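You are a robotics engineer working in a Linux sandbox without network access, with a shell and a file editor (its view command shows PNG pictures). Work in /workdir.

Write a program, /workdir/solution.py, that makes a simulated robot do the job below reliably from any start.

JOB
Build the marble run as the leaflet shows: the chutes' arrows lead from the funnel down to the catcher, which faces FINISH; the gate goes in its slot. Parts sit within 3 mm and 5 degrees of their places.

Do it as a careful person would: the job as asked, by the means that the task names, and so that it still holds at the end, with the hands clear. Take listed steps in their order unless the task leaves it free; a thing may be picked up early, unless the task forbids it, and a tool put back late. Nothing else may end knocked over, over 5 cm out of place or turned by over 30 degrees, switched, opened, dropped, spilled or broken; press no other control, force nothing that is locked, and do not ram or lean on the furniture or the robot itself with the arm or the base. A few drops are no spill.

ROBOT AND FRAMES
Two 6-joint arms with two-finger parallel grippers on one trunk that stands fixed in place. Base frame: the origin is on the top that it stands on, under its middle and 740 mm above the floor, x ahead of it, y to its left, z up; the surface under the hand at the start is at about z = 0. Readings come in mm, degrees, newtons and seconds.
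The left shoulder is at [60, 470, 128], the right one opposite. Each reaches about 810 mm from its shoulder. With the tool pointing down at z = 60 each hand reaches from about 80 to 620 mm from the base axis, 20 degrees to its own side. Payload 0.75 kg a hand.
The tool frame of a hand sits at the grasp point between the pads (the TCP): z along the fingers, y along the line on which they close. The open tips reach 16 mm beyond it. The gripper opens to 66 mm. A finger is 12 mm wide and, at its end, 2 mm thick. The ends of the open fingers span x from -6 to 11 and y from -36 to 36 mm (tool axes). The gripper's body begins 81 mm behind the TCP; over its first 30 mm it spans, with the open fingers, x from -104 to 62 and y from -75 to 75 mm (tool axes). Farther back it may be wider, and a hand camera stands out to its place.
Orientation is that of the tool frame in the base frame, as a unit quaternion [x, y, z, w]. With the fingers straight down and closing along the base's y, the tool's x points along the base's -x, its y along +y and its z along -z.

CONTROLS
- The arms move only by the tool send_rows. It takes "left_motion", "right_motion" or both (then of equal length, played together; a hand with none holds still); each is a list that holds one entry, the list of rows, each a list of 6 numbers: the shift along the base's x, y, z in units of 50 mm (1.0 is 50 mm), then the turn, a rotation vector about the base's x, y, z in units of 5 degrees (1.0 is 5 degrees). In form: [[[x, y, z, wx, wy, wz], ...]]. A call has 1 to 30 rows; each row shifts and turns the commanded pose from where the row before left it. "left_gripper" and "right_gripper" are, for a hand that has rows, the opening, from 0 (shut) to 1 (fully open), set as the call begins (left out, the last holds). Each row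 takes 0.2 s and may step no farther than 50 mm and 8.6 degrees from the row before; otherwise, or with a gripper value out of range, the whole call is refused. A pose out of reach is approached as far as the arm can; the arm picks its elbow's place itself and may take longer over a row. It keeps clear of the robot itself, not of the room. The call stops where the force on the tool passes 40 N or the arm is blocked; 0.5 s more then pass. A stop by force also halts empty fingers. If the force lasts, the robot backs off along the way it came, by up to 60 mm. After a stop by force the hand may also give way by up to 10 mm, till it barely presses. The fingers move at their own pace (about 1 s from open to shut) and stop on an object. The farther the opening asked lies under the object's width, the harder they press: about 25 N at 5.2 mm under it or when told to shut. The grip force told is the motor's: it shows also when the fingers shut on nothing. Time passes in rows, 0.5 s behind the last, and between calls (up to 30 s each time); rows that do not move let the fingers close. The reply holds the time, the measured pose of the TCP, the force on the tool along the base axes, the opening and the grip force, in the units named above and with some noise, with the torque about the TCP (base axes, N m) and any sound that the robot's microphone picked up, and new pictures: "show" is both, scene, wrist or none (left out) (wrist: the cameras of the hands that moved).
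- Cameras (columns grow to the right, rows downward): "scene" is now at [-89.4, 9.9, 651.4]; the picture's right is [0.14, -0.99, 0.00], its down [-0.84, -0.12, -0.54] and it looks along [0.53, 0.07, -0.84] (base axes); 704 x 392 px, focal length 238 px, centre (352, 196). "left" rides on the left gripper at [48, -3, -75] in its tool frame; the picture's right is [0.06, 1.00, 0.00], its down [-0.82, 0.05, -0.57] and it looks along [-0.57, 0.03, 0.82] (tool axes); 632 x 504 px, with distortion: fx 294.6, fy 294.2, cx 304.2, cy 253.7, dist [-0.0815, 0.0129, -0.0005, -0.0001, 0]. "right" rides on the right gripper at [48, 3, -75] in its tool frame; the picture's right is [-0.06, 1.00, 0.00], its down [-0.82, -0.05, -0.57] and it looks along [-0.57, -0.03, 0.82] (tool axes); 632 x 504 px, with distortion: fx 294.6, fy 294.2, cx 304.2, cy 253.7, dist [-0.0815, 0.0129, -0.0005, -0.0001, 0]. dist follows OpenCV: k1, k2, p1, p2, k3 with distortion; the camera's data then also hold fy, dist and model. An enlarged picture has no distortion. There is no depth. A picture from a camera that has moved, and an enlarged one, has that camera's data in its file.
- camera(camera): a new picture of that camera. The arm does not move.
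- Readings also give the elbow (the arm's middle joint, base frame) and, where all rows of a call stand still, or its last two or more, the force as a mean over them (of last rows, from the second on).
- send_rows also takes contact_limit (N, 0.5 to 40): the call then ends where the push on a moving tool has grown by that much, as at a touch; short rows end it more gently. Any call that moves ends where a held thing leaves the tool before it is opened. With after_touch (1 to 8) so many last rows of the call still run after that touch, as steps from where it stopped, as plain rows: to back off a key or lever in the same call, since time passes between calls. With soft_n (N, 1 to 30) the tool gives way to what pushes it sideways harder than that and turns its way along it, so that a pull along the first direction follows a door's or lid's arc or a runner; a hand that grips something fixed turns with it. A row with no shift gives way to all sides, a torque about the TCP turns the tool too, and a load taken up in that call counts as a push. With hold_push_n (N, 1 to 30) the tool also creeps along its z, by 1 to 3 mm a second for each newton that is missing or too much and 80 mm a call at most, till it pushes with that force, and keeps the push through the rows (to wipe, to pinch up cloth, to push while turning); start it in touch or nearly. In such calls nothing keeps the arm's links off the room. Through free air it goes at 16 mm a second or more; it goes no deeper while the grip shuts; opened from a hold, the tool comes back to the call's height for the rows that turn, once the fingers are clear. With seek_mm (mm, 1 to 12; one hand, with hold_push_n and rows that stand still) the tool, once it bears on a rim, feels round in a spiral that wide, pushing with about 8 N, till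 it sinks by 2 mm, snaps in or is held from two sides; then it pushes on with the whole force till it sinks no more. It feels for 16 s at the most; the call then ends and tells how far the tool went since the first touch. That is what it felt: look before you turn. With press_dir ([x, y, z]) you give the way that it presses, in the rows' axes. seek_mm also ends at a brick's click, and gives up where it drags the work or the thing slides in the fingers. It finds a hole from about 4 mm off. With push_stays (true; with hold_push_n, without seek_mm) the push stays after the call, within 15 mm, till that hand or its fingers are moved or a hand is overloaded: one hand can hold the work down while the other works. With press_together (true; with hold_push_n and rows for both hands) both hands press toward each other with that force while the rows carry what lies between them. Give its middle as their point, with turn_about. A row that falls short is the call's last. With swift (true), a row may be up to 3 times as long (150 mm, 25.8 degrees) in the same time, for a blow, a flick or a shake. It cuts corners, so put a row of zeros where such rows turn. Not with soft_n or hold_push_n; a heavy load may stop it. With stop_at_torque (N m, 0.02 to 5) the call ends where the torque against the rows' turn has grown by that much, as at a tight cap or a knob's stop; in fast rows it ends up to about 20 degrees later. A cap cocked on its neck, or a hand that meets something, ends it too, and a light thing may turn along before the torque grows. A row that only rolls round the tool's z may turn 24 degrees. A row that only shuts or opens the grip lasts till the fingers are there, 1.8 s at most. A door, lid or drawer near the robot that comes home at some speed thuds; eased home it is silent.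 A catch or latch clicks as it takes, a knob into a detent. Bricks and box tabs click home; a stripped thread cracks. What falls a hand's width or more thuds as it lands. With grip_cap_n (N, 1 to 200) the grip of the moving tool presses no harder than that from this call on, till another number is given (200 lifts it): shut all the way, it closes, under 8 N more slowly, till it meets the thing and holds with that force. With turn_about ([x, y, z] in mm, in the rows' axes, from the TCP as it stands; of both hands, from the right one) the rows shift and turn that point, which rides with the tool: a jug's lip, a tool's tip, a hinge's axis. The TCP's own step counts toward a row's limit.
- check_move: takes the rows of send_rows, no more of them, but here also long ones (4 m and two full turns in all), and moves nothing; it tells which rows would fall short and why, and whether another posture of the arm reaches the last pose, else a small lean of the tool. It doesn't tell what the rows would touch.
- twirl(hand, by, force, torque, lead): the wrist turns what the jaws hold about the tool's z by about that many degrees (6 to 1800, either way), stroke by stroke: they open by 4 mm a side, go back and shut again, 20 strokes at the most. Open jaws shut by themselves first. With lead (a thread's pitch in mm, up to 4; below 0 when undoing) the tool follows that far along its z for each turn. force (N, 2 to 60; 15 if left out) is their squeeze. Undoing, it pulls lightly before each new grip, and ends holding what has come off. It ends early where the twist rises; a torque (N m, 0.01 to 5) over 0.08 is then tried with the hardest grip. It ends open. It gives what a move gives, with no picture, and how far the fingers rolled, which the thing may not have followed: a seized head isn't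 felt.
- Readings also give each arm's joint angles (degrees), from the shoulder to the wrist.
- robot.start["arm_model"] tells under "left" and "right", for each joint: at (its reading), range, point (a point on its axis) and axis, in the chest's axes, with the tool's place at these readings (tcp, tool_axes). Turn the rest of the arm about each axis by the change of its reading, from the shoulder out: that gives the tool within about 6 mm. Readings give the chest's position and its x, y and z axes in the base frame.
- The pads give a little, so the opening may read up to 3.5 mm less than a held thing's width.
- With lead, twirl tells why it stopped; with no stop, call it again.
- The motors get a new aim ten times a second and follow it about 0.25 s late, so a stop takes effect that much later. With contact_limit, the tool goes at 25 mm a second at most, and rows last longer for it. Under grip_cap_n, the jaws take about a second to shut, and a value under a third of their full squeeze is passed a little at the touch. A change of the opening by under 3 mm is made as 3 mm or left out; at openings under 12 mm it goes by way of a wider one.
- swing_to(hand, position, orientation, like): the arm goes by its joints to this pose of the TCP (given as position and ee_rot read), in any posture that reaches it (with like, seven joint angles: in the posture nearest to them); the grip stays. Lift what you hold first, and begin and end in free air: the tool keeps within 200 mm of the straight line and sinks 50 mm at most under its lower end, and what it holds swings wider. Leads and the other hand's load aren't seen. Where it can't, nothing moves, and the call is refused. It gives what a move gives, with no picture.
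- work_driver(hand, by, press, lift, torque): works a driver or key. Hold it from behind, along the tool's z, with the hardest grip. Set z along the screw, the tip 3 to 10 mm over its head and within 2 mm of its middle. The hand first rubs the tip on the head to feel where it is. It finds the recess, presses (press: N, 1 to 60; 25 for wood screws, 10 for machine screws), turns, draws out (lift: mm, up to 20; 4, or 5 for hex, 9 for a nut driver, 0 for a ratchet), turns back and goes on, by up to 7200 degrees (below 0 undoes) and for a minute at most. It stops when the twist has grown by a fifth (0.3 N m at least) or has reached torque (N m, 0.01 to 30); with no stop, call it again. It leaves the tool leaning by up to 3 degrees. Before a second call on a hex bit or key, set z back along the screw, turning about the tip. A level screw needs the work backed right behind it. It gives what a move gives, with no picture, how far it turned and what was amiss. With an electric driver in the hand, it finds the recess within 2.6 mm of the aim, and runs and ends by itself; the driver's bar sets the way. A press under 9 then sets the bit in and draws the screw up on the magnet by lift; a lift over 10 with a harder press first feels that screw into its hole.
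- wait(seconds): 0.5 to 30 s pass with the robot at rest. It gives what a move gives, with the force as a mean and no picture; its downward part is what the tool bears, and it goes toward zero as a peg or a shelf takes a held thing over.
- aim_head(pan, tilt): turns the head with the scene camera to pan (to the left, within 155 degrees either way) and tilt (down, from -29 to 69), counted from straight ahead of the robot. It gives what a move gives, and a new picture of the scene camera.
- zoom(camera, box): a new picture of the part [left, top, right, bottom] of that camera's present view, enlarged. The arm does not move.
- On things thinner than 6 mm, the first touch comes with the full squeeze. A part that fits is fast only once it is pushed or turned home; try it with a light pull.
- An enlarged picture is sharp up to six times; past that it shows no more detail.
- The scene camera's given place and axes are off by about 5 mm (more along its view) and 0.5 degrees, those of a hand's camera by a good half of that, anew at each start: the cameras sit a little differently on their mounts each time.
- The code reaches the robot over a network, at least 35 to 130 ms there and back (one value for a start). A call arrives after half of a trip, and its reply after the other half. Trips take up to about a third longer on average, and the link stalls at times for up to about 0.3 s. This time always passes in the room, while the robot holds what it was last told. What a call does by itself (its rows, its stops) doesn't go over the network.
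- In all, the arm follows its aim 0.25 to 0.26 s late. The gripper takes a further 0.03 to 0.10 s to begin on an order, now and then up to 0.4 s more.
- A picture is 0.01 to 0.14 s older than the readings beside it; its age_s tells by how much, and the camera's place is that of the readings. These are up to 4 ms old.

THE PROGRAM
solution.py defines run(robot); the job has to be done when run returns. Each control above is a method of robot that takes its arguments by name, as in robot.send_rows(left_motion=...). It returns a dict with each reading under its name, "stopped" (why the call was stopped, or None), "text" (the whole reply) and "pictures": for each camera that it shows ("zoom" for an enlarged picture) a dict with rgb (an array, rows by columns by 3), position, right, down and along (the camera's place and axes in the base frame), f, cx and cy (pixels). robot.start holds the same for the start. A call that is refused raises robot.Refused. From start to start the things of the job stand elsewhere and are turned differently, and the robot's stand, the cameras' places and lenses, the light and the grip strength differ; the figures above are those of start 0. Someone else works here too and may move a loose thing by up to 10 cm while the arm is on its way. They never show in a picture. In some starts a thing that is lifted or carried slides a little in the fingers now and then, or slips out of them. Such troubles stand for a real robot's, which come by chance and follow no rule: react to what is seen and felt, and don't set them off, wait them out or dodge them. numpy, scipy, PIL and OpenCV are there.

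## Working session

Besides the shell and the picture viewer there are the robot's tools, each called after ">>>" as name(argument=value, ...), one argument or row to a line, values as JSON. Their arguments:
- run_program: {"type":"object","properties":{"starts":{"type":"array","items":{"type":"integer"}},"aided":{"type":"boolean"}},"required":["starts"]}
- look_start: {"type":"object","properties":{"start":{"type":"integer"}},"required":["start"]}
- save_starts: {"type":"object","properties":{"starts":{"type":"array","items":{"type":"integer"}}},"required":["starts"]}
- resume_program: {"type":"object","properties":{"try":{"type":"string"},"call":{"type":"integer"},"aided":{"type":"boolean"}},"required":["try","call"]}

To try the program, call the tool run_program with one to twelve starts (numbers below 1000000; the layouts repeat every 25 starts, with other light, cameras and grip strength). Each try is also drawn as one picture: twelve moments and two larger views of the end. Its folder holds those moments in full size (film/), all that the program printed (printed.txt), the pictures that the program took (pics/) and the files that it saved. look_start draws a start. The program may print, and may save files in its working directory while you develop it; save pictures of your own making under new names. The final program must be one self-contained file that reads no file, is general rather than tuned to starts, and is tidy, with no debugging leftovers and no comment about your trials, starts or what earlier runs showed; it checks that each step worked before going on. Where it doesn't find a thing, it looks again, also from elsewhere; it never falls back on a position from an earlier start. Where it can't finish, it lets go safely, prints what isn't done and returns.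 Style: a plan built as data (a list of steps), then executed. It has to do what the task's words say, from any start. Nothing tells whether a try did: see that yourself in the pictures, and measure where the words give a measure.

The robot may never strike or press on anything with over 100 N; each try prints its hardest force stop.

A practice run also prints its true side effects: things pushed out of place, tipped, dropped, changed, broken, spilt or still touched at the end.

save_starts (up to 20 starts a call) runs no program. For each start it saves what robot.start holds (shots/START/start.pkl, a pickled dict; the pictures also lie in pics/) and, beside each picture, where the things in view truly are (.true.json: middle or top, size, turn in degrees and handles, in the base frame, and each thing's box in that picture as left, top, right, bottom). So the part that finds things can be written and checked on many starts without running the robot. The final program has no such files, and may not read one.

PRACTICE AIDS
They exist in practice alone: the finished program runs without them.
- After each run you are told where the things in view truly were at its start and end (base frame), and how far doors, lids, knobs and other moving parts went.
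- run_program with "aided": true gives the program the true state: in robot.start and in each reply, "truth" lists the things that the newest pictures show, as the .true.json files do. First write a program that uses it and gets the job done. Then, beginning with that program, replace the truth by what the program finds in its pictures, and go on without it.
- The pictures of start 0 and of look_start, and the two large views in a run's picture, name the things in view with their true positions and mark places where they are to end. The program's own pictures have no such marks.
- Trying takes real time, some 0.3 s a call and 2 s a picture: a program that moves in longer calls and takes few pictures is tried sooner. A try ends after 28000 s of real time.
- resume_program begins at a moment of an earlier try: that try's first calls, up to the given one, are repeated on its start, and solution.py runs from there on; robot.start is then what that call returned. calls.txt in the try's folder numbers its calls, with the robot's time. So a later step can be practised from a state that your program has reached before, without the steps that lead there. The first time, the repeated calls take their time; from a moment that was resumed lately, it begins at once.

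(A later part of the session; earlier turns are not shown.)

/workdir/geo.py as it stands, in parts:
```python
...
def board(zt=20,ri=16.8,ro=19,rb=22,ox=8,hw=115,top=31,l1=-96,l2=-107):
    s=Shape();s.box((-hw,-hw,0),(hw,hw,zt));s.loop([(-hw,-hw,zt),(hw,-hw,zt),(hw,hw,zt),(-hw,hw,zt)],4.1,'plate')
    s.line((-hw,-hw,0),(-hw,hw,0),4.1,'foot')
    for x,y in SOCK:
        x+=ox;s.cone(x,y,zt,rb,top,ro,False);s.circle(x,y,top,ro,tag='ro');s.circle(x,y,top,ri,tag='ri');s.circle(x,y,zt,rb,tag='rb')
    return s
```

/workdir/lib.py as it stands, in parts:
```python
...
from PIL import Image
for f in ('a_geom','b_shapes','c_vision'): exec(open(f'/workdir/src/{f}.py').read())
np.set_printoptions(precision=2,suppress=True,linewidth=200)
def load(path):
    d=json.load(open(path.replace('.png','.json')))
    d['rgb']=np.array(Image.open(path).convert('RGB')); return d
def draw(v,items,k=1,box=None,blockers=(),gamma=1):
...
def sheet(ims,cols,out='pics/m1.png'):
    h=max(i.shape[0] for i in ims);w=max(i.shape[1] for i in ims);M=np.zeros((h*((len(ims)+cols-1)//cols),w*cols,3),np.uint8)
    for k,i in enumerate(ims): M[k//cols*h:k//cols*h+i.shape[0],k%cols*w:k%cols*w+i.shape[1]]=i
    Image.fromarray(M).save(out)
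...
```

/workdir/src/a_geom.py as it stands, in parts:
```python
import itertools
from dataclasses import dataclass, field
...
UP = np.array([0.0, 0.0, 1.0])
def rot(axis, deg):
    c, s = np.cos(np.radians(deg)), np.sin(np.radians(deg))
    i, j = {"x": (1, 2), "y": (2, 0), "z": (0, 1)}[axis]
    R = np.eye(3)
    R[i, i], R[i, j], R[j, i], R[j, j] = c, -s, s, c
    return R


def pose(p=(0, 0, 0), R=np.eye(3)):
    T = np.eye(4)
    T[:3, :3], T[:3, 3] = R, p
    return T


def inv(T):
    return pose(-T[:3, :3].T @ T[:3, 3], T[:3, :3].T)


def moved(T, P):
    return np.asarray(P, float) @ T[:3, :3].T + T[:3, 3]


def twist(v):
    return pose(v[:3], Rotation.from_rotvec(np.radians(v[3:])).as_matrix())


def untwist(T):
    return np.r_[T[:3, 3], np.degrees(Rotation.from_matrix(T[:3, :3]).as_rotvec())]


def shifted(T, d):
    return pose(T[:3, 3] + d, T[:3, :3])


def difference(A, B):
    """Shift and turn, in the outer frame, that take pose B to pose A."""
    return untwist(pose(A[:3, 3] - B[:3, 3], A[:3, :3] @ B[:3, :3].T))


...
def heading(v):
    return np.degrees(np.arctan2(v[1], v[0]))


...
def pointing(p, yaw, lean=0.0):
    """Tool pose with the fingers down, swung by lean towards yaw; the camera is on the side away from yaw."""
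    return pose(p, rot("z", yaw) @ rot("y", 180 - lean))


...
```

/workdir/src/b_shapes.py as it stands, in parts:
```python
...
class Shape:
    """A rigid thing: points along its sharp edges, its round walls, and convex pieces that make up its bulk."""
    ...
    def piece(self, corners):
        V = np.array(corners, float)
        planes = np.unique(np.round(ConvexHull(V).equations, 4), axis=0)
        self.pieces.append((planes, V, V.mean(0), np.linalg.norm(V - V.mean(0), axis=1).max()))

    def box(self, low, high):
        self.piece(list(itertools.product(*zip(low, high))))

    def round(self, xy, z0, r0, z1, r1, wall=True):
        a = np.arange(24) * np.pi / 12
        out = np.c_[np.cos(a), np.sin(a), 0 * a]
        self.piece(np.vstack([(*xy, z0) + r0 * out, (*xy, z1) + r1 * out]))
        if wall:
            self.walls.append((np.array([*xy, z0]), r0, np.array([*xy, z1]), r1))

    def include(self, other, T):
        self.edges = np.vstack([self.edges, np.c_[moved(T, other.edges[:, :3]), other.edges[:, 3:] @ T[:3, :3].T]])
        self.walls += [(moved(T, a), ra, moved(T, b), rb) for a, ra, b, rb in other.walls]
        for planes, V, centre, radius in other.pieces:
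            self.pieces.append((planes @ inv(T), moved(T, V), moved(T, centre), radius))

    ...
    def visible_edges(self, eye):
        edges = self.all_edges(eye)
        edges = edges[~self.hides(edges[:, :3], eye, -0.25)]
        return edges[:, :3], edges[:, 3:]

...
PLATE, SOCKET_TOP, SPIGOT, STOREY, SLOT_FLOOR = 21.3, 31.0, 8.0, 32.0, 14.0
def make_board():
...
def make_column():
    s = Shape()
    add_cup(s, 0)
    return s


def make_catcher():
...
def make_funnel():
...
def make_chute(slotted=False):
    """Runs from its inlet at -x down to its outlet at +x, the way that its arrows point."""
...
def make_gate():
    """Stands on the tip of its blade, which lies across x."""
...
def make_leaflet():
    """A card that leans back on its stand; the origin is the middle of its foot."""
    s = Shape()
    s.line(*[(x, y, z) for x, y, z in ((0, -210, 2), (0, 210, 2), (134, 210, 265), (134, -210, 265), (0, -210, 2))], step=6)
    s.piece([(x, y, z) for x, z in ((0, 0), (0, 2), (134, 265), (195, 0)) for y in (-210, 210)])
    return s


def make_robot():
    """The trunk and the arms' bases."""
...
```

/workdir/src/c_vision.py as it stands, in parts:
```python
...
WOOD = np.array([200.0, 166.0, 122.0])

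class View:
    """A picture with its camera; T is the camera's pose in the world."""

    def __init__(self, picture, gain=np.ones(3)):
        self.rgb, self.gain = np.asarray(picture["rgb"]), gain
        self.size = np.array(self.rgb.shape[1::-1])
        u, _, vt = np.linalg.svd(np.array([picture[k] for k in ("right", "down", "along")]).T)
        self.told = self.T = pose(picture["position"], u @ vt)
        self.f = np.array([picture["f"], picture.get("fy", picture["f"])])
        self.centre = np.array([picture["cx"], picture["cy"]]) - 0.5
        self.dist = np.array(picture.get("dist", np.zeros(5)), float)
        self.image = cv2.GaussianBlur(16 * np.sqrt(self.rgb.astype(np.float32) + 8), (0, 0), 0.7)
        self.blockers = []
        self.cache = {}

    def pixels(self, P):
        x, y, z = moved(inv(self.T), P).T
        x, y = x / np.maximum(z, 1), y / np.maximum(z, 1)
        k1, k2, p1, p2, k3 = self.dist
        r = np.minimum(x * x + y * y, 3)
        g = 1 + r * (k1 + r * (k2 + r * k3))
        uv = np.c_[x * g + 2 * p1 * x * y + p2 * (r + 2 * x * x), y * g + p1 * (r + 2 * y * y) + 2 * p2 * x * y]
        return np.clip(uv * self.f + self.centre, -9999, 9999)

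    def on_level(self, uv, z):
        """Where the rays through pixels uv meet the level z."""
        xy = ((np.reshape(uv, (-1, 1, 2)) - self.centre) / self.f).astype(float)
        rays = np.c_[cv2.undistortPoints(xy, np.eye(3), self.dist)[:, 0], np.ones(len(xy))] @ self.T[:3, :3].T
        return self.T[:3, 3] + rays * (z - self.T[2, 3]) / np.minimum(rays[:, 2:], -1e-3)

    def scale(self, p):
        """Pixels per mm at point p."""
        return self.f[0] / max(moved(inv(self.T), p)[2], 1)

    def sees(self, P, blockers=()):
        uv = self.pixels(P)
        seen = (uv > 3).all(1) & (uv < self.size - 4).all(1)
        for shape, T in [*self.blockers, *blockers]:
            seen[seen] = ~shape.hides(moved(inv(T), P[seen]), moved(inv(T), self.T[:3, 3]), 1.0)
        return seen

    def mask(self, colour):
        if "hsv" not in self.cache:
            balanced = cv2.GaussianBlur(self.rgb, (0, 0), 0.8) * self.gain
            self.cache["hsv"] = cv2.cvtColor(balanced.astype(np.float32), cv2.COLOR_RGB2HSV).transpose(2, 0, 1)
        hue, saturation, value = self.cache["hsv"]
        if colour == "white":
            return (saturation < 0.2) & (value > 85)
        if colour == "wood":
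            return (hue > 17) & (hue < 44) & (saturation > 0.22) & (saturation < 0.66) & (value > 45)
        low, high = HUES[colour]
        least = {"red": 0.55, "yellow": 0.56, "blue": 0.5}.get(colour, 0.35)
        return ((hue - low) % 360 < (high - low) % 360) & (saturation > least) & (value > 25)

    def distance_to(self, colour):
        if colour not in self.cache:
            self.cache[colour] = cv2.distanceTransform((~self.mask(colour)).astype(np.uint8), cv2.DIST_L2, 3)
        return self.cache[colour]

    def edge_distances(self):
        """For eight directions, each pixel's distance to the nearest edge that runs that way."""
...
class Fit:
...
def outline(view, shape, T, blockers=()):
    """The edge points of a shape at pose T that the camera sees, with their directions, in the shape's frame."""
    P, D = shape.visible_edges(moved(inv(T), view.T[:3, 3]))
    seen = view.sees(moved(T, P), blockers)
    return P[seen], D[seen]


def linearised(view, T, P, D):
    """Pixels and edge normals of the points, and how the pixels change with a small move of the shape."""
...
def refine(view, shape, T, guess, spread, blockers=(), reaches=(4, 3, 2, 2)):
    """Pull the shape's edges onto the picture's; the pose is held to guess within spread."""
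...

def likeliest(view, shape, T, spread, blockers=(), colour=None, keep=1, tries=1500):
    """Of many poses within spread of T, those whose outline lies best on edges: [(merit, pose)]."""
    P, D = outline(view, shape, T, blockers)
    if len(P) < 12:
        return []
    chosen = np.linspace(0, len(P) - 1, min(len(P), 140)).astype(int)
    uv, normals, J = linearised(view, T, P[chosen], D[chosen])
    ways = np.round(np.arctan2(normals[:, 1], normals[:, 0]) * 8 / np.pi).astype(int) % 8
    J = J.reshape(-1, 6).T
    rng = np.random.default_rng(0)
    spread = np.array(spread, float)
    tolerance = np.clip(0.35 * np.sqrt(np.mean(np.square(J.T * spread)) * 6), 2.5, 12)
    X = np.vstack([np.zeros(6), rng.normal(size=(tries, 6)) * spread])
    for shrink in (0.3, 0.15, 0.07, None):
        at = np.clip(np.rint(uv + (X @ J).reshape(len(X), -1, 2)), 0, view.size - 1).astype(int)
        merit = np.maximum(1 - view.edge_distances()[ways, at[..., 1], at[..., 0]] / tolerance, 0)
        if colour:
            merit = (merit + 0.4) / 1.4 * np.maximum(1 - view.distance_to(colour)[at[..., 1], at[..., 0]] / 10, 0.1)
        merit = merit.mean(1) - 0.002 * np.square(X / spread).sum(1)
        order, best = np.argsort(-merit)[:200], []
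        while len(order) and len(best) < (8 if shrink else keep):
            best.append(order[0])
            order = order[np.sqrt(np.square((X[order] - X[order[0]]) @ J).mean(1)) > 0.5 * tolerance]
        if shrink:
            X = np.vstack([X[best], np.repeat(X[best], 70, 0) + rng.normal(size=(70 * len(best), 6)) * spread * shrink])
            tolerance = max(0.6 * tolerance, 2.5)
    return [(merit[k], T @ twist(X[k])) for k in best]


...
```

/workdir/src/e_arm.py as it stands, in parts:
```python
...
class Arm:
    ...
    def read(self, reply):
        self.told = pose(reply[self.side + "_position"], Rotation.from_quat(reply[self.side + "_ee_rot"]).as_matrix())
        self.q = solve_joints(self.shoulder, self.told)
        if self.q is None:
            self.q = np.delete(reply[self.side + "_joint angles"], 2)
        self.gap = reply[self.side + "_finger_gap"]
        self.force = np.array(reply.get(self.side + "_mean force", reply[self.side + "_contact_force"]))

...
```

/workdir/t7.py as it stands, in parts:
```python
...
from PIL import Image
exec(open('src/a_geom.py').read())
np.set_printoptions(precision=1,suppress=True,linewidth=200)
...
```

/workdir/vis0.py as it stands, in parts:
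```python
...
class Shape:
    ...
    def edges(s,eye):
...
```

```bash
cd /workdir && python3 - <<'E'
s=open('src/c_vision.py').read()
a=s.index('class View:');b=s.index('    def pixels(')
s=s[:a]+'''class View:
    """A picture with its camera; T is the camera's pose in the world, gain the white balance."""

    def __init__(self, picture, gain=np.ones(3)):
        self.rgb, self.gain = np.asarray(picture["rgb"]), gain
        u, _, vt = np.linalg.svd(np.array([picture[k] for k in ("right", "down", "along")]).T)
        self.told = self.T = pose(picture["position"], u @ vt)
        self.f = np.array([picture["f"], picture.get("fy", picture["f"])])
        self.centre = np.array([picture["cx"], picture["cy"]]) - 0.5
        self.dist = np.array(picture.get("dist", np.zeros(5)), float)
        self.blockers, self.cache = [], {}

    @property
    def size(self):
        return np.array(self.rgb.shape[1::-1])

    @property
    def image(self):
        if "image" not in self.cache:
            self.cache["image"] = cv2.GaussianBlur(16 * np.sqrt(self.rgb.astype(np.float32) + 8), (0, 0), 0.7)
        return self.cache["image"]

    def around(self, p, radius):
        """The part of the picture that shows a ball of that radius at p."""
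        uv = self.pixels(p + radius * np.array(list(itertools.product((-1, 1), repeat=3))))
        low = np.clip(uv.min(0), 0, self.size - 16).astype(int)
        high = np.clip(uv.max(0), low + 16, self.size).astype(int)
        part = copy.copy(self)
        part.rgb, part.centre, part.cache = self.rgb[low[1]:high[1], low[0]:high[0]], self.centre - low, {}
        return part

    def balance(self):
        """Set the white balance by the wooden top."""
        rgb = self.rgb[::4, ::4].reshape(-1, 3).astype(float) + 1
        r, g, b = rgb.T
        wood = (r > 70) & (r < 250) & (g < 0.96 * r) & (g > 0.68 * r) & (b < 0.9 * g) & (b > 0.5 * g)
        if wood.mean() > 0.05:
            gain = WOOD / WOOD[1] / np.median(rgb[wood] / g[wood, None], axis=0)
            self.gain, self.cache = gain, {}

'''+s[b:]
s=s.replace('''    def distance_to(self, colour):''','''    def silhouette(self, shape, T):
        inside = np.zeros(self.rgb.shape[:2], np.uint8)
        for _, corners, _, _ in shape.pieces:
            cv2.fillConvexPoly(inside, cv2.convexHull(np.rint(self.pixels(moved(T, corners))).astype(np.int32)), 1)
        return inside

    def distance_to(self, colour):''')
open('src/c_vision.py','w').write(s)
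g=open('src/a_geom.py').read().replace('import itertools','import copy\nimport itertools');open('src/a_geom.py','w').write(g)
E
cat >> lib.py <<'E'
def mosaic(tiles):
    v=View(tiles[0]);v.rgb=np.vstack([np.hstack([t['rgb'] for t in tiles[4*j:4*j+4]]) for j in range(4)]);v.balance();return v
E
python3 - <<'E'
from lib import *
D=pickle.load(open('runs/011_start38/log.pkl','rb'))
print([(round(t['f'],1),t['cx'],t['cy'],t['rgb'].shape) for t in D['tiles'][:6]],D['scene'].keys())
v=mosaic(D['tiles']);print(v.gain)
im=draw(v,[(make_robot(),np.eye(4)),(make_board(),pose((185,-20,0))),(make_leaflet(),pose((454,-74,0),rot('z',8))@pose((-96,0,0)))],.55)
M=np.zeros_like(v.rgb)
for c,col in dict(wood=(60,50,30),white=(255,255,255),red=(255,0,0),yellow=(255,255,0),green=(0,255,0),teal=(0,255,255),blue=(0,0,255),purple=(200,0,255)).items(): M[v.mask(c)]=col
sheet([im,cv2.resize(M,None,fx=.55,fy=.55,interpolation=cv2.INTER_AREA)],1)
E
```

```text
[(1132.2, 1408.0, 784.0, (392, 704, 3)), (1132.2, 704.0, 784.0, (392, 704, 3)), (1132.2, 0.0, 784.0, (392, 704, 3)), (1132.2, -704.0, 784.0, (392, 704, 3)), (1132.2, 1408.0, 392.0, (392, 704, 3)), (1132.2, 704.0, 392.0, (392, 704, 3))] dict_keys(['position', 'right', 'down', 'along', 'f', 'cx', 'cy', 'age_s', 'rgb'])
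[1.04 1.   1.01]
```

View /workdir/pics/m1.png

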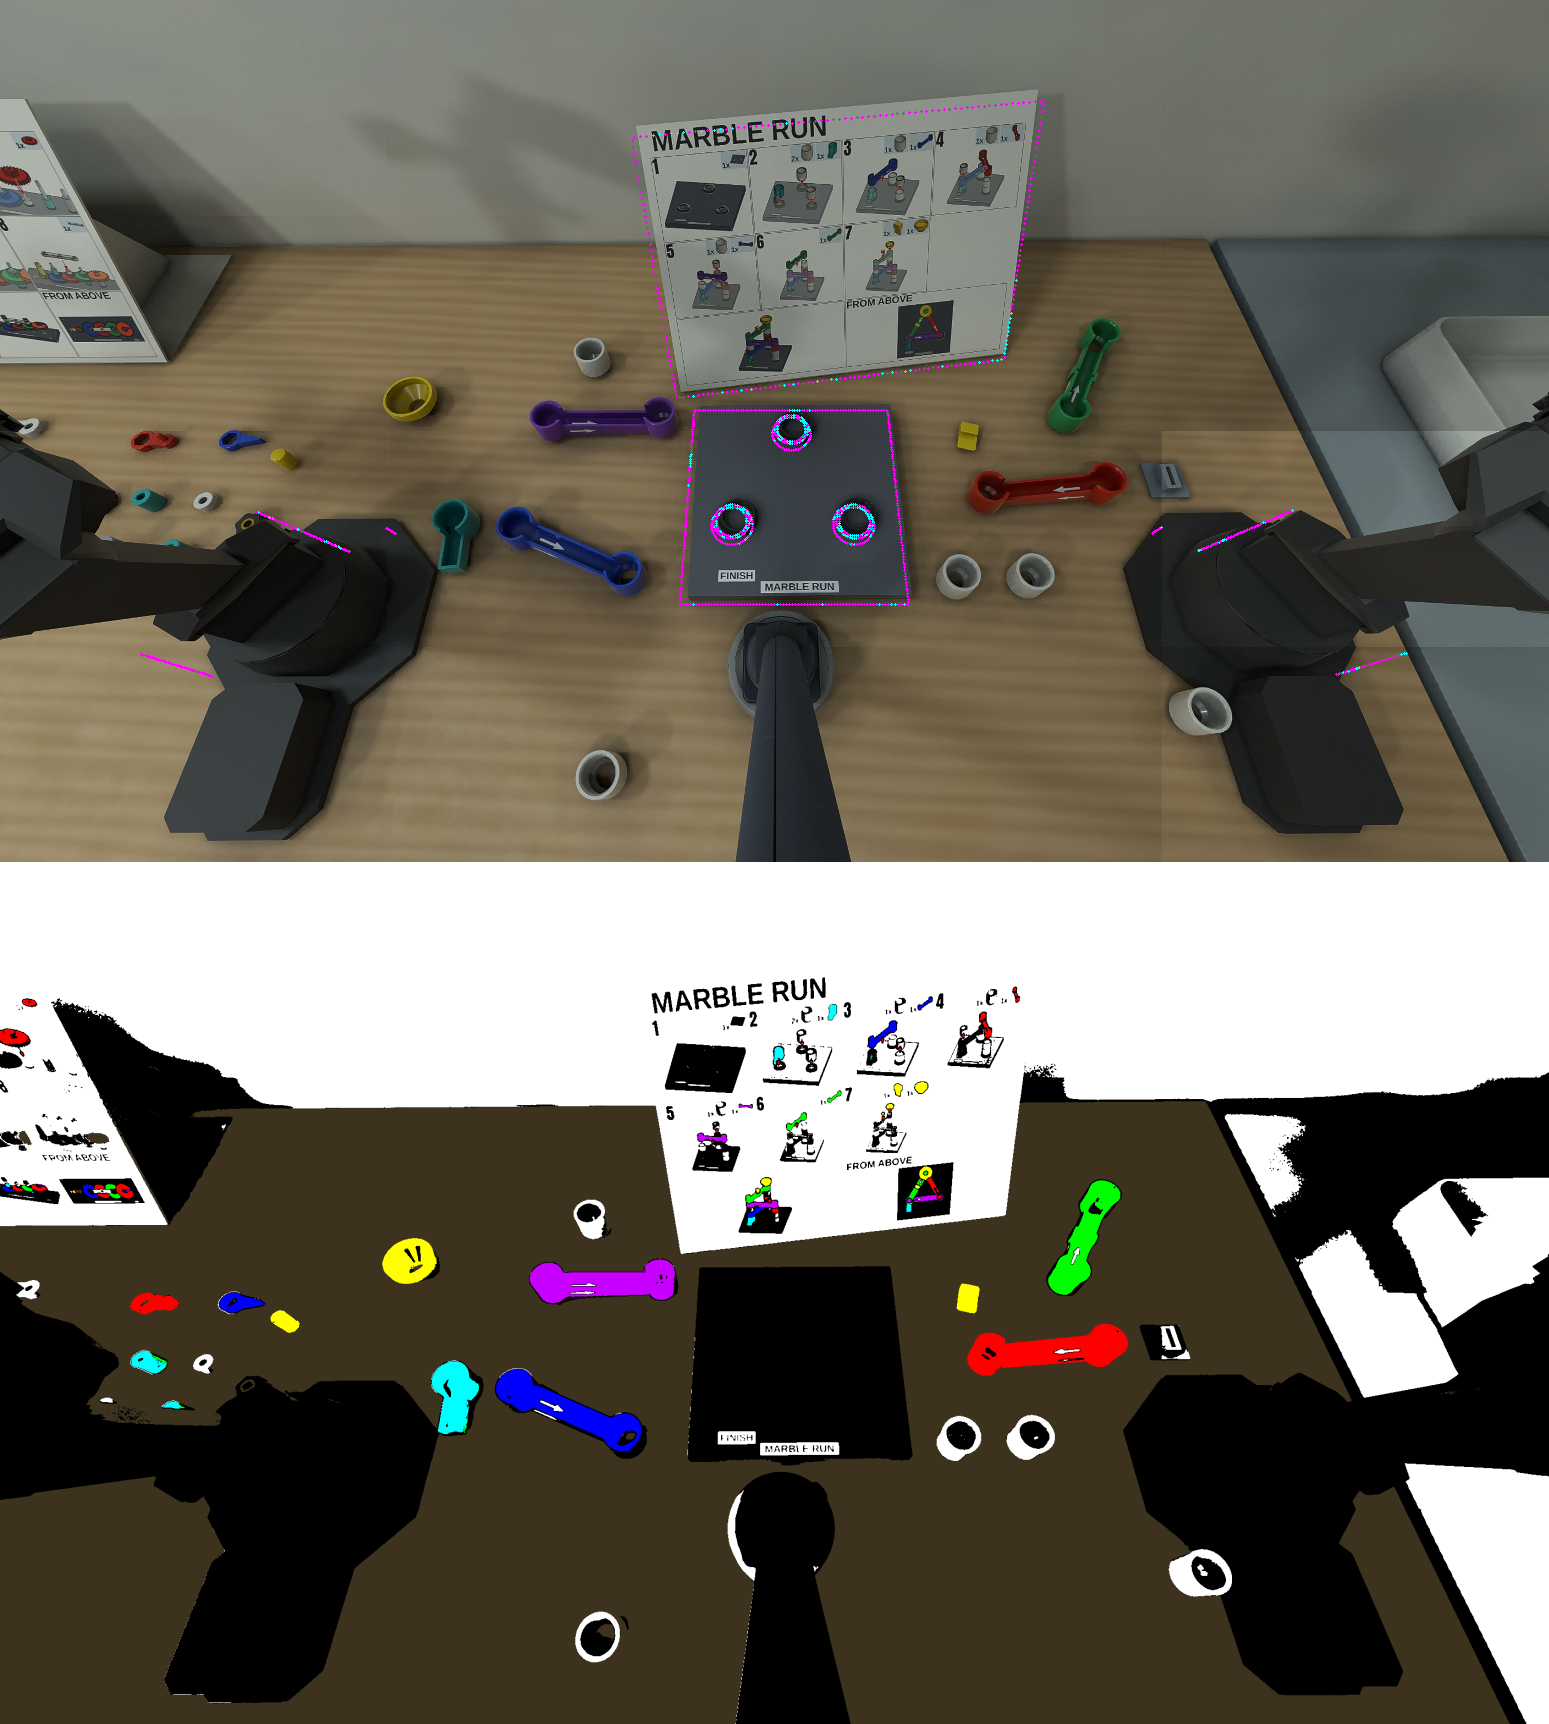

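```bash
cd /workdir && python3 - <<'E'
s=open('src/c_vision.py').read()
a=s.index('def likeliest(')
s=s[:a]+'''def sparse_outline(view, T, P, D, count):
    """Some of the outline's points: them, their pixels, their edge directions (0 to 7) and their pixels' motion."""
    chosen = np.linspace(0, len(P) - 1, min(len(P), count)).astype(int)
    uv, normals, J = linearised(view, T, P[chosen], D[chosen])
    return P[chosen], uv, np.round(np.arctan2(normals[:, 1], normals[:, 0]) * 8 / np.pi).astype(int) % 8, J


def merits(view, uv, ways, tolerance, colour):
    """How near each of several outlines runs to edges of the right direction and to the colour."""
    u, v = np.clip(np.rint(uv), 0, view.size - 1).astype(int).transpose(2, 0, 1)
    merit = np.maximum(1 - view.edge_distances()[ways, v, u] / tolerance, 0)
    if colour:
        merit = (merit + 0.4) / 1.4 * np.maximum(1 - view.distance_to(colour)[v, u] / (2 * tolerance + 4), 0.1)
    return np.where(((uv >= 0) & (uv < view.size)).all(2), merit, 0.3).mean(1)


def likeliest(view, shape, T, spread, blockers=(), colour=None, keep=3, tries=1500):
    """Of many poses within spread of T, those whose outline lies best on edges."""
    P, D = outline(view, shape, T, blockers)
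    if len(P) < 12:
        return []
    _, uv, ways, J = sparse_outline(view, T, P, D, 140)
    J, spread, rng = J.reshape(-1, 6).T, np.array(spread, float), np.random.default_rng(0)
    tolerance = np.clip(0.35 * np.sqrt(np.mean(np.square(J.T * spread)) * 6), 2.5, 16)
    X = np.vstack([np.zeros(6), rng.normal(size=(tries, 6)) * spread])
    for shrink in (0.4, 0.2, 0.1, 0.05, None):
        merit = merits(view, uv + (X @ J).reshape(len(X), -1, 2), ways, tolerance, colour)
        order, best = np.argsort(0.002 * np.square(X / spread).sum(1) - merit)[:200], []
        while len(order) and len(best) < (8 if shrink else keep):
            best.append(order[0])
            order = order[np.sqrt(np.square((X[order] - X[order[0]]) @ J).mean(1)) > 0.5 * tolerance]
        if shrink:
            X = np.vstack([X[best], np.repeat(X[best], 70, 0) + rng.normal(size=(70 * len(best), 6)) * spread * shrink])
            tolerance = max(0.65 * tolerance, 2.5)
    return [T @ twist(X[k]) for k in best]


def locate(view, shape, guess, spread, blockers=(), colour=None):
    """The best fit of a shape that lies within about spread (in its own frame) of guess."""
    starts = [guess] + likeliest(view, shape, guess, spread, blockers, colour)
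    fits = [refine(view, shape, T, guess, spread, blockers) for T in starts]
    most = max(max(fit.count for fit in fits), 1)
    return max(fits, key=lambda fit: fit.match * (fit.count / most) ** 0.5)


def search(view, shape, seeds, turns, colour, step, keep):
    """Try the shape, posed by each of turns, at each of the seed points: the best poses that differ."""
    seeds = np.unique(np.c_[np.round(seeds[:, :2] / step) * step, seeds[:, 2]], axis=0)
    if not len(seeds):
        return []
    width = 0.2 * np.linalg.norm(seeds.mean(0) - view.T[:3, 3])
    cells, found = np.floor((seeds - seeds.min(0)) / [width, width, 1]), []
    radius = np.linalg.norm(moved(turns[0], shape.corners()), axis=1).max()
    for cell in np.unique(cells, axis=0):
        here = seeds[(cells == cell).all(1)]
        middle = here.mean(0)
        local = view.around(middle, radius + abs(here - middle).max())
        for turn in turns:
            T = shifted(turn, middle)
            P, _, ways, _ = sparse_outline(local, T, *shape.visible_edges(moved(inv(T), view.T[:3, 3])), 90)
            uv = local.pixels((moved(turn, P) + here[:, None]).reshape(-1, 3)).reshape(len(here), -1, 2)
            merit = merits(local, uv, ways, max(1.3 * step * view.scale(middle), 3), colour)
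            for _ in range(keep if len(turns) == 1 else 1):
                best = here[merit.argmax()]
                found.append((merit.max(), shifted(turn, best)))
                merit[np.linalg.norm(here - best, axis=1) < radius] = 0
    poses = []
    for merit, T in sorted(found, key=lambda f: -f[0]):
        if len(poses) < keep and merit > 0.25 and all(np.linalg.norm(difference(T, other)) > 16 for other in poses):
            poses.append(T)
    return poses
'''
s=s.replace('''        if colour == "wood":''','''        if colour == "grey":
            return (saturation < 0.45) & (value < 170) & ~self.mask("wood")
        if colour == "wood":''')
open('src/c_vision.py','w').write(s)
E
cat > src/d_bench.py <<'E'
# ---------------------------------------------------------------- the parts and the bench

@dataclass(eq=False)
class Grip:
    """The tool's pose in the part's frame, the part's width there, and how far the grip is from the plainest one."""
    T: np.ndarray
    width: float
    oddness: float

    @property
    def opening(self):
        return min(self.width + 14, 66)


@dataclass(eq=False)
class Kind:
    """A sort of part: rests are the ways it can lie, the usual one first; twins are turns that leave it the same."""
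    name: str
    shape: Shape
    colour: str
    rests: list
    twins: list
    grips: list

    def __post_init__(self):
        corners = self.shape.corners()
        self.middle = (corners.min(0) + corners.max(0)) / 2
        self.radius = np.linalg.norm(corners - self.middle, axis=1).max()
        self.balls = np.c_[corners[::3], np.zeros(len(corners[::3]))]

    def lying(self, rest, yaw, place):
        """Its pose at rest with its middle over a place on a level surface."""
        T = pose(R=rot("z", yaw) @ rest) @ pose(-self.middle)
        return shifted(T, place - UP * moved(T, self.shape.corners())[:, 2].min())

    def yaws(self, rest, step):
        alike = len(self.twins) if abs(rest[2, 2]) > 0.99 else 1
        return np.arange(0, 360 / alike, step if alike <= 2 else 360)


def grips(height, width, yaws, leans, depth=6.0, plainest=0.0):
    """Grips on the part's axis at that height, which comes to lie depth beyond the TCP."""
    return [Grip(pointing((0, 0, height), yaw, lean) @ pose((-3.5, 0, -depth)), width, ((lean - plainest) / 30) ** 2)
            for yaw in yaws for lean in leans]


def make_kinds():
    upright, over, sides = np.eye(3), rot("y", 180), [rot("x", 90), rot("x", -90)]
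    same, round_about = [np.eye(4)], [pose(R=rot("z", yaw)) for yaw in range(0, 360, 15)]
    leans = (0, 10, -10, 20, -20, 30, -30, 40, -40, 50, -50)
    steep = leans + (-60, -75, -90, 90, 130, 140, -130, -140, 180)
    kinds = [
        Kind("funnel", make_funnel(), "yellow", [upright, over], round_about, grips(25, 56.8, [0], leans[:7])),
        Kind("catcher", make_catcher(), "teal", [upright, *sides, over], same,
             grips(24, 38, [a + b for a in (0, 180) for b in range(-45, 46, 15)], leans)),
        Kind("column", make_column(), "white", [upright, rot("y", 90), over], round_about, grips(24, 38, [0], steep)),
        Kind("gate", make_gate(), "yellow", [rot("y", 90), sides[0], over], [np.eye(4), pose(R=rot("z", 180))],
             grips(26, 21, [0], (-35, -40, -45, -50, -55, -60, -70, -80, -90, -105, 90, 105), depth=13.5, plainest=-55))]
    for colour in ("blue", "red", "purple", "green"):
        slotted = colour == "green"
        kinds.append(Kind(colour + " chute", make_chute(slotted), colour, [upright, *sides, over], same,
                          grips(16.5, 27.8 if slotted else 22, (0, 180), leans)))
    return {kind.name: kind for kind in kinds}


@dataclass(eq=False)
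class Part:
    kind: Kind
    T: np.ndarray
    seated: bool = False

    @property
    def middle(self):
        return moved(self.T, self.kind.middle)


def level(T):
    return pose((*T[:2, 3], 0), rot("z", heading(T[:, 0])))


def loosely(T, across, up, tilt, turn):
    """A spread given along the world's axes, in the frame of a thing at pose T."""
    R = np.square(T[:3, :3].T)
    return np.sqrt(np.r_[R @ np.square([across, across, up]), R @ np.square([tilt, tilt, turn])])


def grown(mask, pixels):
    return cv2.dilate(mask.astype(np.uint8), np.ones((2 * int(pixels) + 1,) * 2, np.uint8))


def pixels_of(mask, stride):
    return stride * np.argwhere(mask[::stride, ::stride])[:, ::-1]


def likeness(view, kind, fit, blockers=()):
    """How sure a fit is, from 0 to 1: edges where they belong, the colour inside and none just outside."""
    if fit.count < 25:
        return 0.0
    free = np.ones(view.rgb.shape[:2], bool)
    for shape, T in blockers:
        free &= view.silhouette(shape, T) == 0
    inside, mask = view.silhouette(kind.shape, fit.T), view.mask(kind.colour)
    outside = (grown(inside, 5 * view.scale(fit.T[:3, 3]) + 1) > grown(inside, 1)) & free
    inside = (inside > 0) & free
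    fill, spill = (mask & inside).sum() / (inside.sum() + 1), (mask & outside).sum() / (outside.sum() + 1)
    return fit.match * min(fill / (0.2 if kind.colour == "white" else 0.75), 1) * (1 - 0.6 * spill)


class Bench:
    """What stands where. The world frame is the base frame, set level on the top by the sight of the board."""

    def __init__(self, kinds):
        self.kinds, self.parts, self.clutter = kinds, [], Shape()
        self.board_shape, self.leaflet_shape, self.robot_shape = make_board(), make_leaflet(), make_robot()
        self.board = self.leaflet = self.view = self.top = None
        self.wall = np.inf

    def fixtures(self):
        return [(self.robot_shape, np.eye(4))] + [(self.leaflet_shape, self.leaflet)] * (self.leaflet is not None)

    def structure(self, without=None):
        """The board with what is built on it, in the board's frame."""
        shape = Shape()
        shape.include(self.board_shape, np.eye(4))
        for part in self.parts:
            if part.seated and part is not without:
                shape.include(part.kind.shape, inv(self.board) @ part.T)
        return shape

    def others(self, without=None):
        return [(part.kind.shape, part.T) for part in self.parts if part is not without]

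    def obstacles(self, without=None):
        shape = Shape()
        for other, T in self.fixtures() + [(self.board_shape, self.board)] + self.others(without):
            shape.include(other, T)
        shape.box((min(self.wall, 900), -1500, 0), (1500, 1500, 1000))
        return shape

    def over_board(self, P, margin=0.0):
        return abs(moved(inv(self.board), P)[..., :2]).max(-1) < 114.6 + margin

    def on_top(self, P):
        return (P[:, :2] @ self.top[:, :2].T + self.top[:, 2]).max(1) < 0

    def find_board(self, view):
        """Find the board, and put the view's camera right by it."""
        grey = cv2.erode(view.mask("grey").astype(np.uint8), np.ones((61, 61), np.uint8))
        seeds = view.on_level(pixels_of(grey, 6), PLATE) - PLATE * UP
        seeds = seeds[(seeds[:, 0] > 100) & (seeds[:, 0] < 560) & (abs(seeds[:, 1]) < 350)]
        built = self.board is not None
        shape = self.structure() if built else self.board_shape
        turns = [pose(R=rot("z", yaw)) for yaw in range(0, 360, 6)]
        guesses = [self.board] * built + search(view, self.board_shape, seeds, turns, "grey", 8, 5)
        fits = [locate(view.around(T[:3, 3], 220), shape, T, (6, 6, 5, 0.5, 0.5, 3)) for T in guesses]
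        best = max(fits, key=lambda fit: fit.match, default=Fit(None))
        if best.match < 0.55:
            return False
        if not built:
            self.board = level(best.T)
        elif np.linalg.norm(difference(best.T, self.board)) > 12:
            self.move_board(level(best.T))
        view.T = self.board @ inv(best.T) @ view.T
        return True

    def move_board(self, T):
        for part in self.parts:
            if part.seated:
                part.T = T @ inv(self.board) @ part.T
        self.board = T

    def find_surroundings(self, view):
        """Find the top's outline, the wall behind it and the leaflet."""
        wood = cv2.morphologyEx(view.mask("wood").astype(np.uint8), cv2.MORPH_OPEN, np.ones((15, 15), np.uint8))
        P = view.on_level(pixels_of(wood, 8), 0)
        P = P[(abs(P[:, :2]) < 1000).all(1)]
        self.top, self.wall = ConvexHull(P[:, :2]).equations, np.percentile(P[abs(P[:, 1]) < 600, 0], 99.8)
        seeds = view.on_level(pixels_of(grown(wood, 5) & view.mask("white"), 3), 0)
        seeds = seeds[(seeds[:, 0] > self.board[0, 3]) & (seeds[:, 0] < self.wall - 60) & (abs(seeds[:, 1]) < 400)]
        turns = [pose(R=rot("z", yaw)) for yaw in range(-30, 31, 3)]
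        fits = [locate(view, self.leaflet_shape, T, (6, 6, 2, 0.3, 1, 2))
                for T in search(view, self.leaflet_shape, seeds, turns, None, 8, 3)]
        best = max(fits, key=lambda fit: fit.match, default=Fit(None))
        if best.match > 0.45:
            self.leaflet = level(best.T)

    def find(self, view, kind, count):
        """Up to count parts of a kind in the view, besides those known already: their poses."""
        scale = view.scale(view.on_level(view.centre, 0)[0])
        mask = cv2.morphologyEx(view.mask(kind.colour).astype(np.uint8), cv2.MORPH_OPEN, np.ones((2, 2), np.uint8))
        uv = pixels_of(grown(mask, scale * (10 if kind.colour == "white" else 2)), max(int(2 * scale), 1))
        found = []
        for rests in (kind.rests[:1], kind.rests[1:]):
            guesses = []
            for rest in rests if len(uv) and len(found) < count else ():
                known = self.fixtures() + self.others() + [(kind.shape, T) for T in found]
                turns = [kind.lying(rest, yaw, np.zeros(3)) for yaw in kind.yaws(rest, 8 if kind.radius > 50 else 15)]
                lift = moved(turns[0], kind.middle)
                on_table, on_plate = (view.on_level(uv, z + lift[2]) for z in (0, PLATE))
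                seeds = np.vstack([on_table[~self.over_board(on_table)], on_plate[self.over_board(on_plate)]])
                seeds = seeds[self.on_top(seeds)]
                guesses += search(view, kind.shape, seeds[view.sees(seeds, known)] - lift, turns, kind.colour,
                                  4 if kind.radius > 25 else 2.5, 4 + 2 * count)
            scored = []
            for T in guesses:
                local = view.around(moved(T, kind.middle), kind.radius + 25)
                fit = locate(local, kind.shape, T, loosely(T, 3, 1.5, 0.7, 5), known, kind.colour)
                scored.append((likeness(local, kind, fit, view.blockers), fit.T))
            for score, T in sorted(scored, key=lambda s: -s[0]):
                apart = [np.linalg.norm(moved(T, kind.middle) - moved(other, kind.middle)) for other in found]
                if score > 0.6 and len(found) < count and min(apart, default=99) > 30:
                    found.append(T)
        return found

    def find_clutter(self, view):
        """Whatever else lies about, as low prisms."""
        odd = ~view.mask("wood")
        for shape, T in self.others():
            odd &= grown(view.silhouette(shape, T), 4) == 0
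        odd = cv2.morphologyEx(odd.astype(np.uint8), cv2.MORPH_OPEN, np.ones((9, 9), np.uint8))
        self.clutter = Shape()
        for contour in cv2.findContours(odd, cv2.RETR_LIST, cv2.CHAIN_APPROX_NONE)[0]:
            P = view.on_level(contour[::4, 0], 5)
            if len(P) > 8 and 10 < np.ptp(P[:, :2], axis=0).max() < 110 and self.on_top(P).all():
                self.clutter.piece(np.vstack([P - 5 * UP, P + 11 * UP]))

    def survey(self, view, wanted):
        """Take stock of the loose parts anew; wanted tells how many of each kind are not yet built in."""
        self.view, self.parts = view, [part for part in self.parts if part.seated]
        for name, count in wanted.items():
            self.parts += [Part(self.kinds[name], T) for T in self.find(view, self.kinds[name], count)]
        self.find_clutter(view)
E
sed -i "s/('a_geom','b_shapes','c_vision')/('a_geom','b_shapes','c_vision','d_bench','e_arm')/" lib.py
cat > t17.py <<'E'
from lib import *
import sys,time
K=make_kinds();ims=[]
for p in sys.argv[1:]:
    D=pickle.load(open(p+'/log.pkl','rb'));v=mosaic(D['tiles']);b=Bench(K);t=time.time()
    s=int(p.split('start')[1])%25;tr=json.load(open(f'shots/{s}/pics/000_scene.true.json'))['things']
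    print(p,b.find_board(v),untwist(b.board),'camfix',difference(v.T,v.told),round(time.time()-t,1));b.find_surroundings(v);print('  wall',round(b.wall),'leaflet',None if b.leaflet is None else untwist(b.leaflet),round(time.time()-t,1))
    b.survey(v,{n:5 if n=='column' else 1 for n in K});out=[]
    for P in b.parts:
        c=min(tr,key=lambda x:np.linalg.norm(x['centre']-P.middle));l=v.around(P.middle,P.kind.radius+25);f=refine(l,P.kind.shape,P.T,P.T,[.1]*6)
        out.append(f"{P.kind.name[:4]}:{np.linalg.norm(P.middle-c['centre']):.0f}mm,{likeness(l,P.kind,f):.2f}"+(f",{(heading(P.T[:,0])-c['yaw']+180)%360-180:.0f}d" if len(P.kind.twins)==1 else ''))
    print('  ',len(b.parts),*out,'clutter',len(b.clutter.pieces),round(time.time()-t,1))
    im=draw(v,b.others()+[(b.board_shape,b.board)]+b.fixtures()[1:],.55)
    for _,V,_,_ in b.clutter.pieces: cv2.polylines(im,[cv2.convexHull((v.pixels(V)*.55).astype(np.int32))],True,(255,0,0))
    for _,V,_,_ in b.robot_shape.pieces: cv2.polylines(im,[cv2.convexHull((v.pixels(V)*.55).astype(np.int32))],True,(255,255,0))
    ims.append(im)
sheet(ims[:1],1)
E
python3 t17.py runs/011_start38
```

```text
runs/011_start38 True [196.2  -25.7    0.     0.     0.     0.29] camfix [ 4.41 -1.34  8.47  0.12  0.38  0.  ] 6.1
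  wall 599 leaflet [378.34 -93.71   0.     0.     0.     7.9 ] 15.6
   12 funn:10mm,0.96 catc:12mm,0.93,-1d colu:11mm,0.95 colu:14mm,0.91 colu:15mm,0.92 colu:12mm,0.90 colu:14mm,0.90 gate:14mm,0.88 blue:12mm,0.94,0d red :15mm,0.95,0d purp:12mm,0.96,-0d gree:15mm,0.89,1d clutter 10 31.7
```

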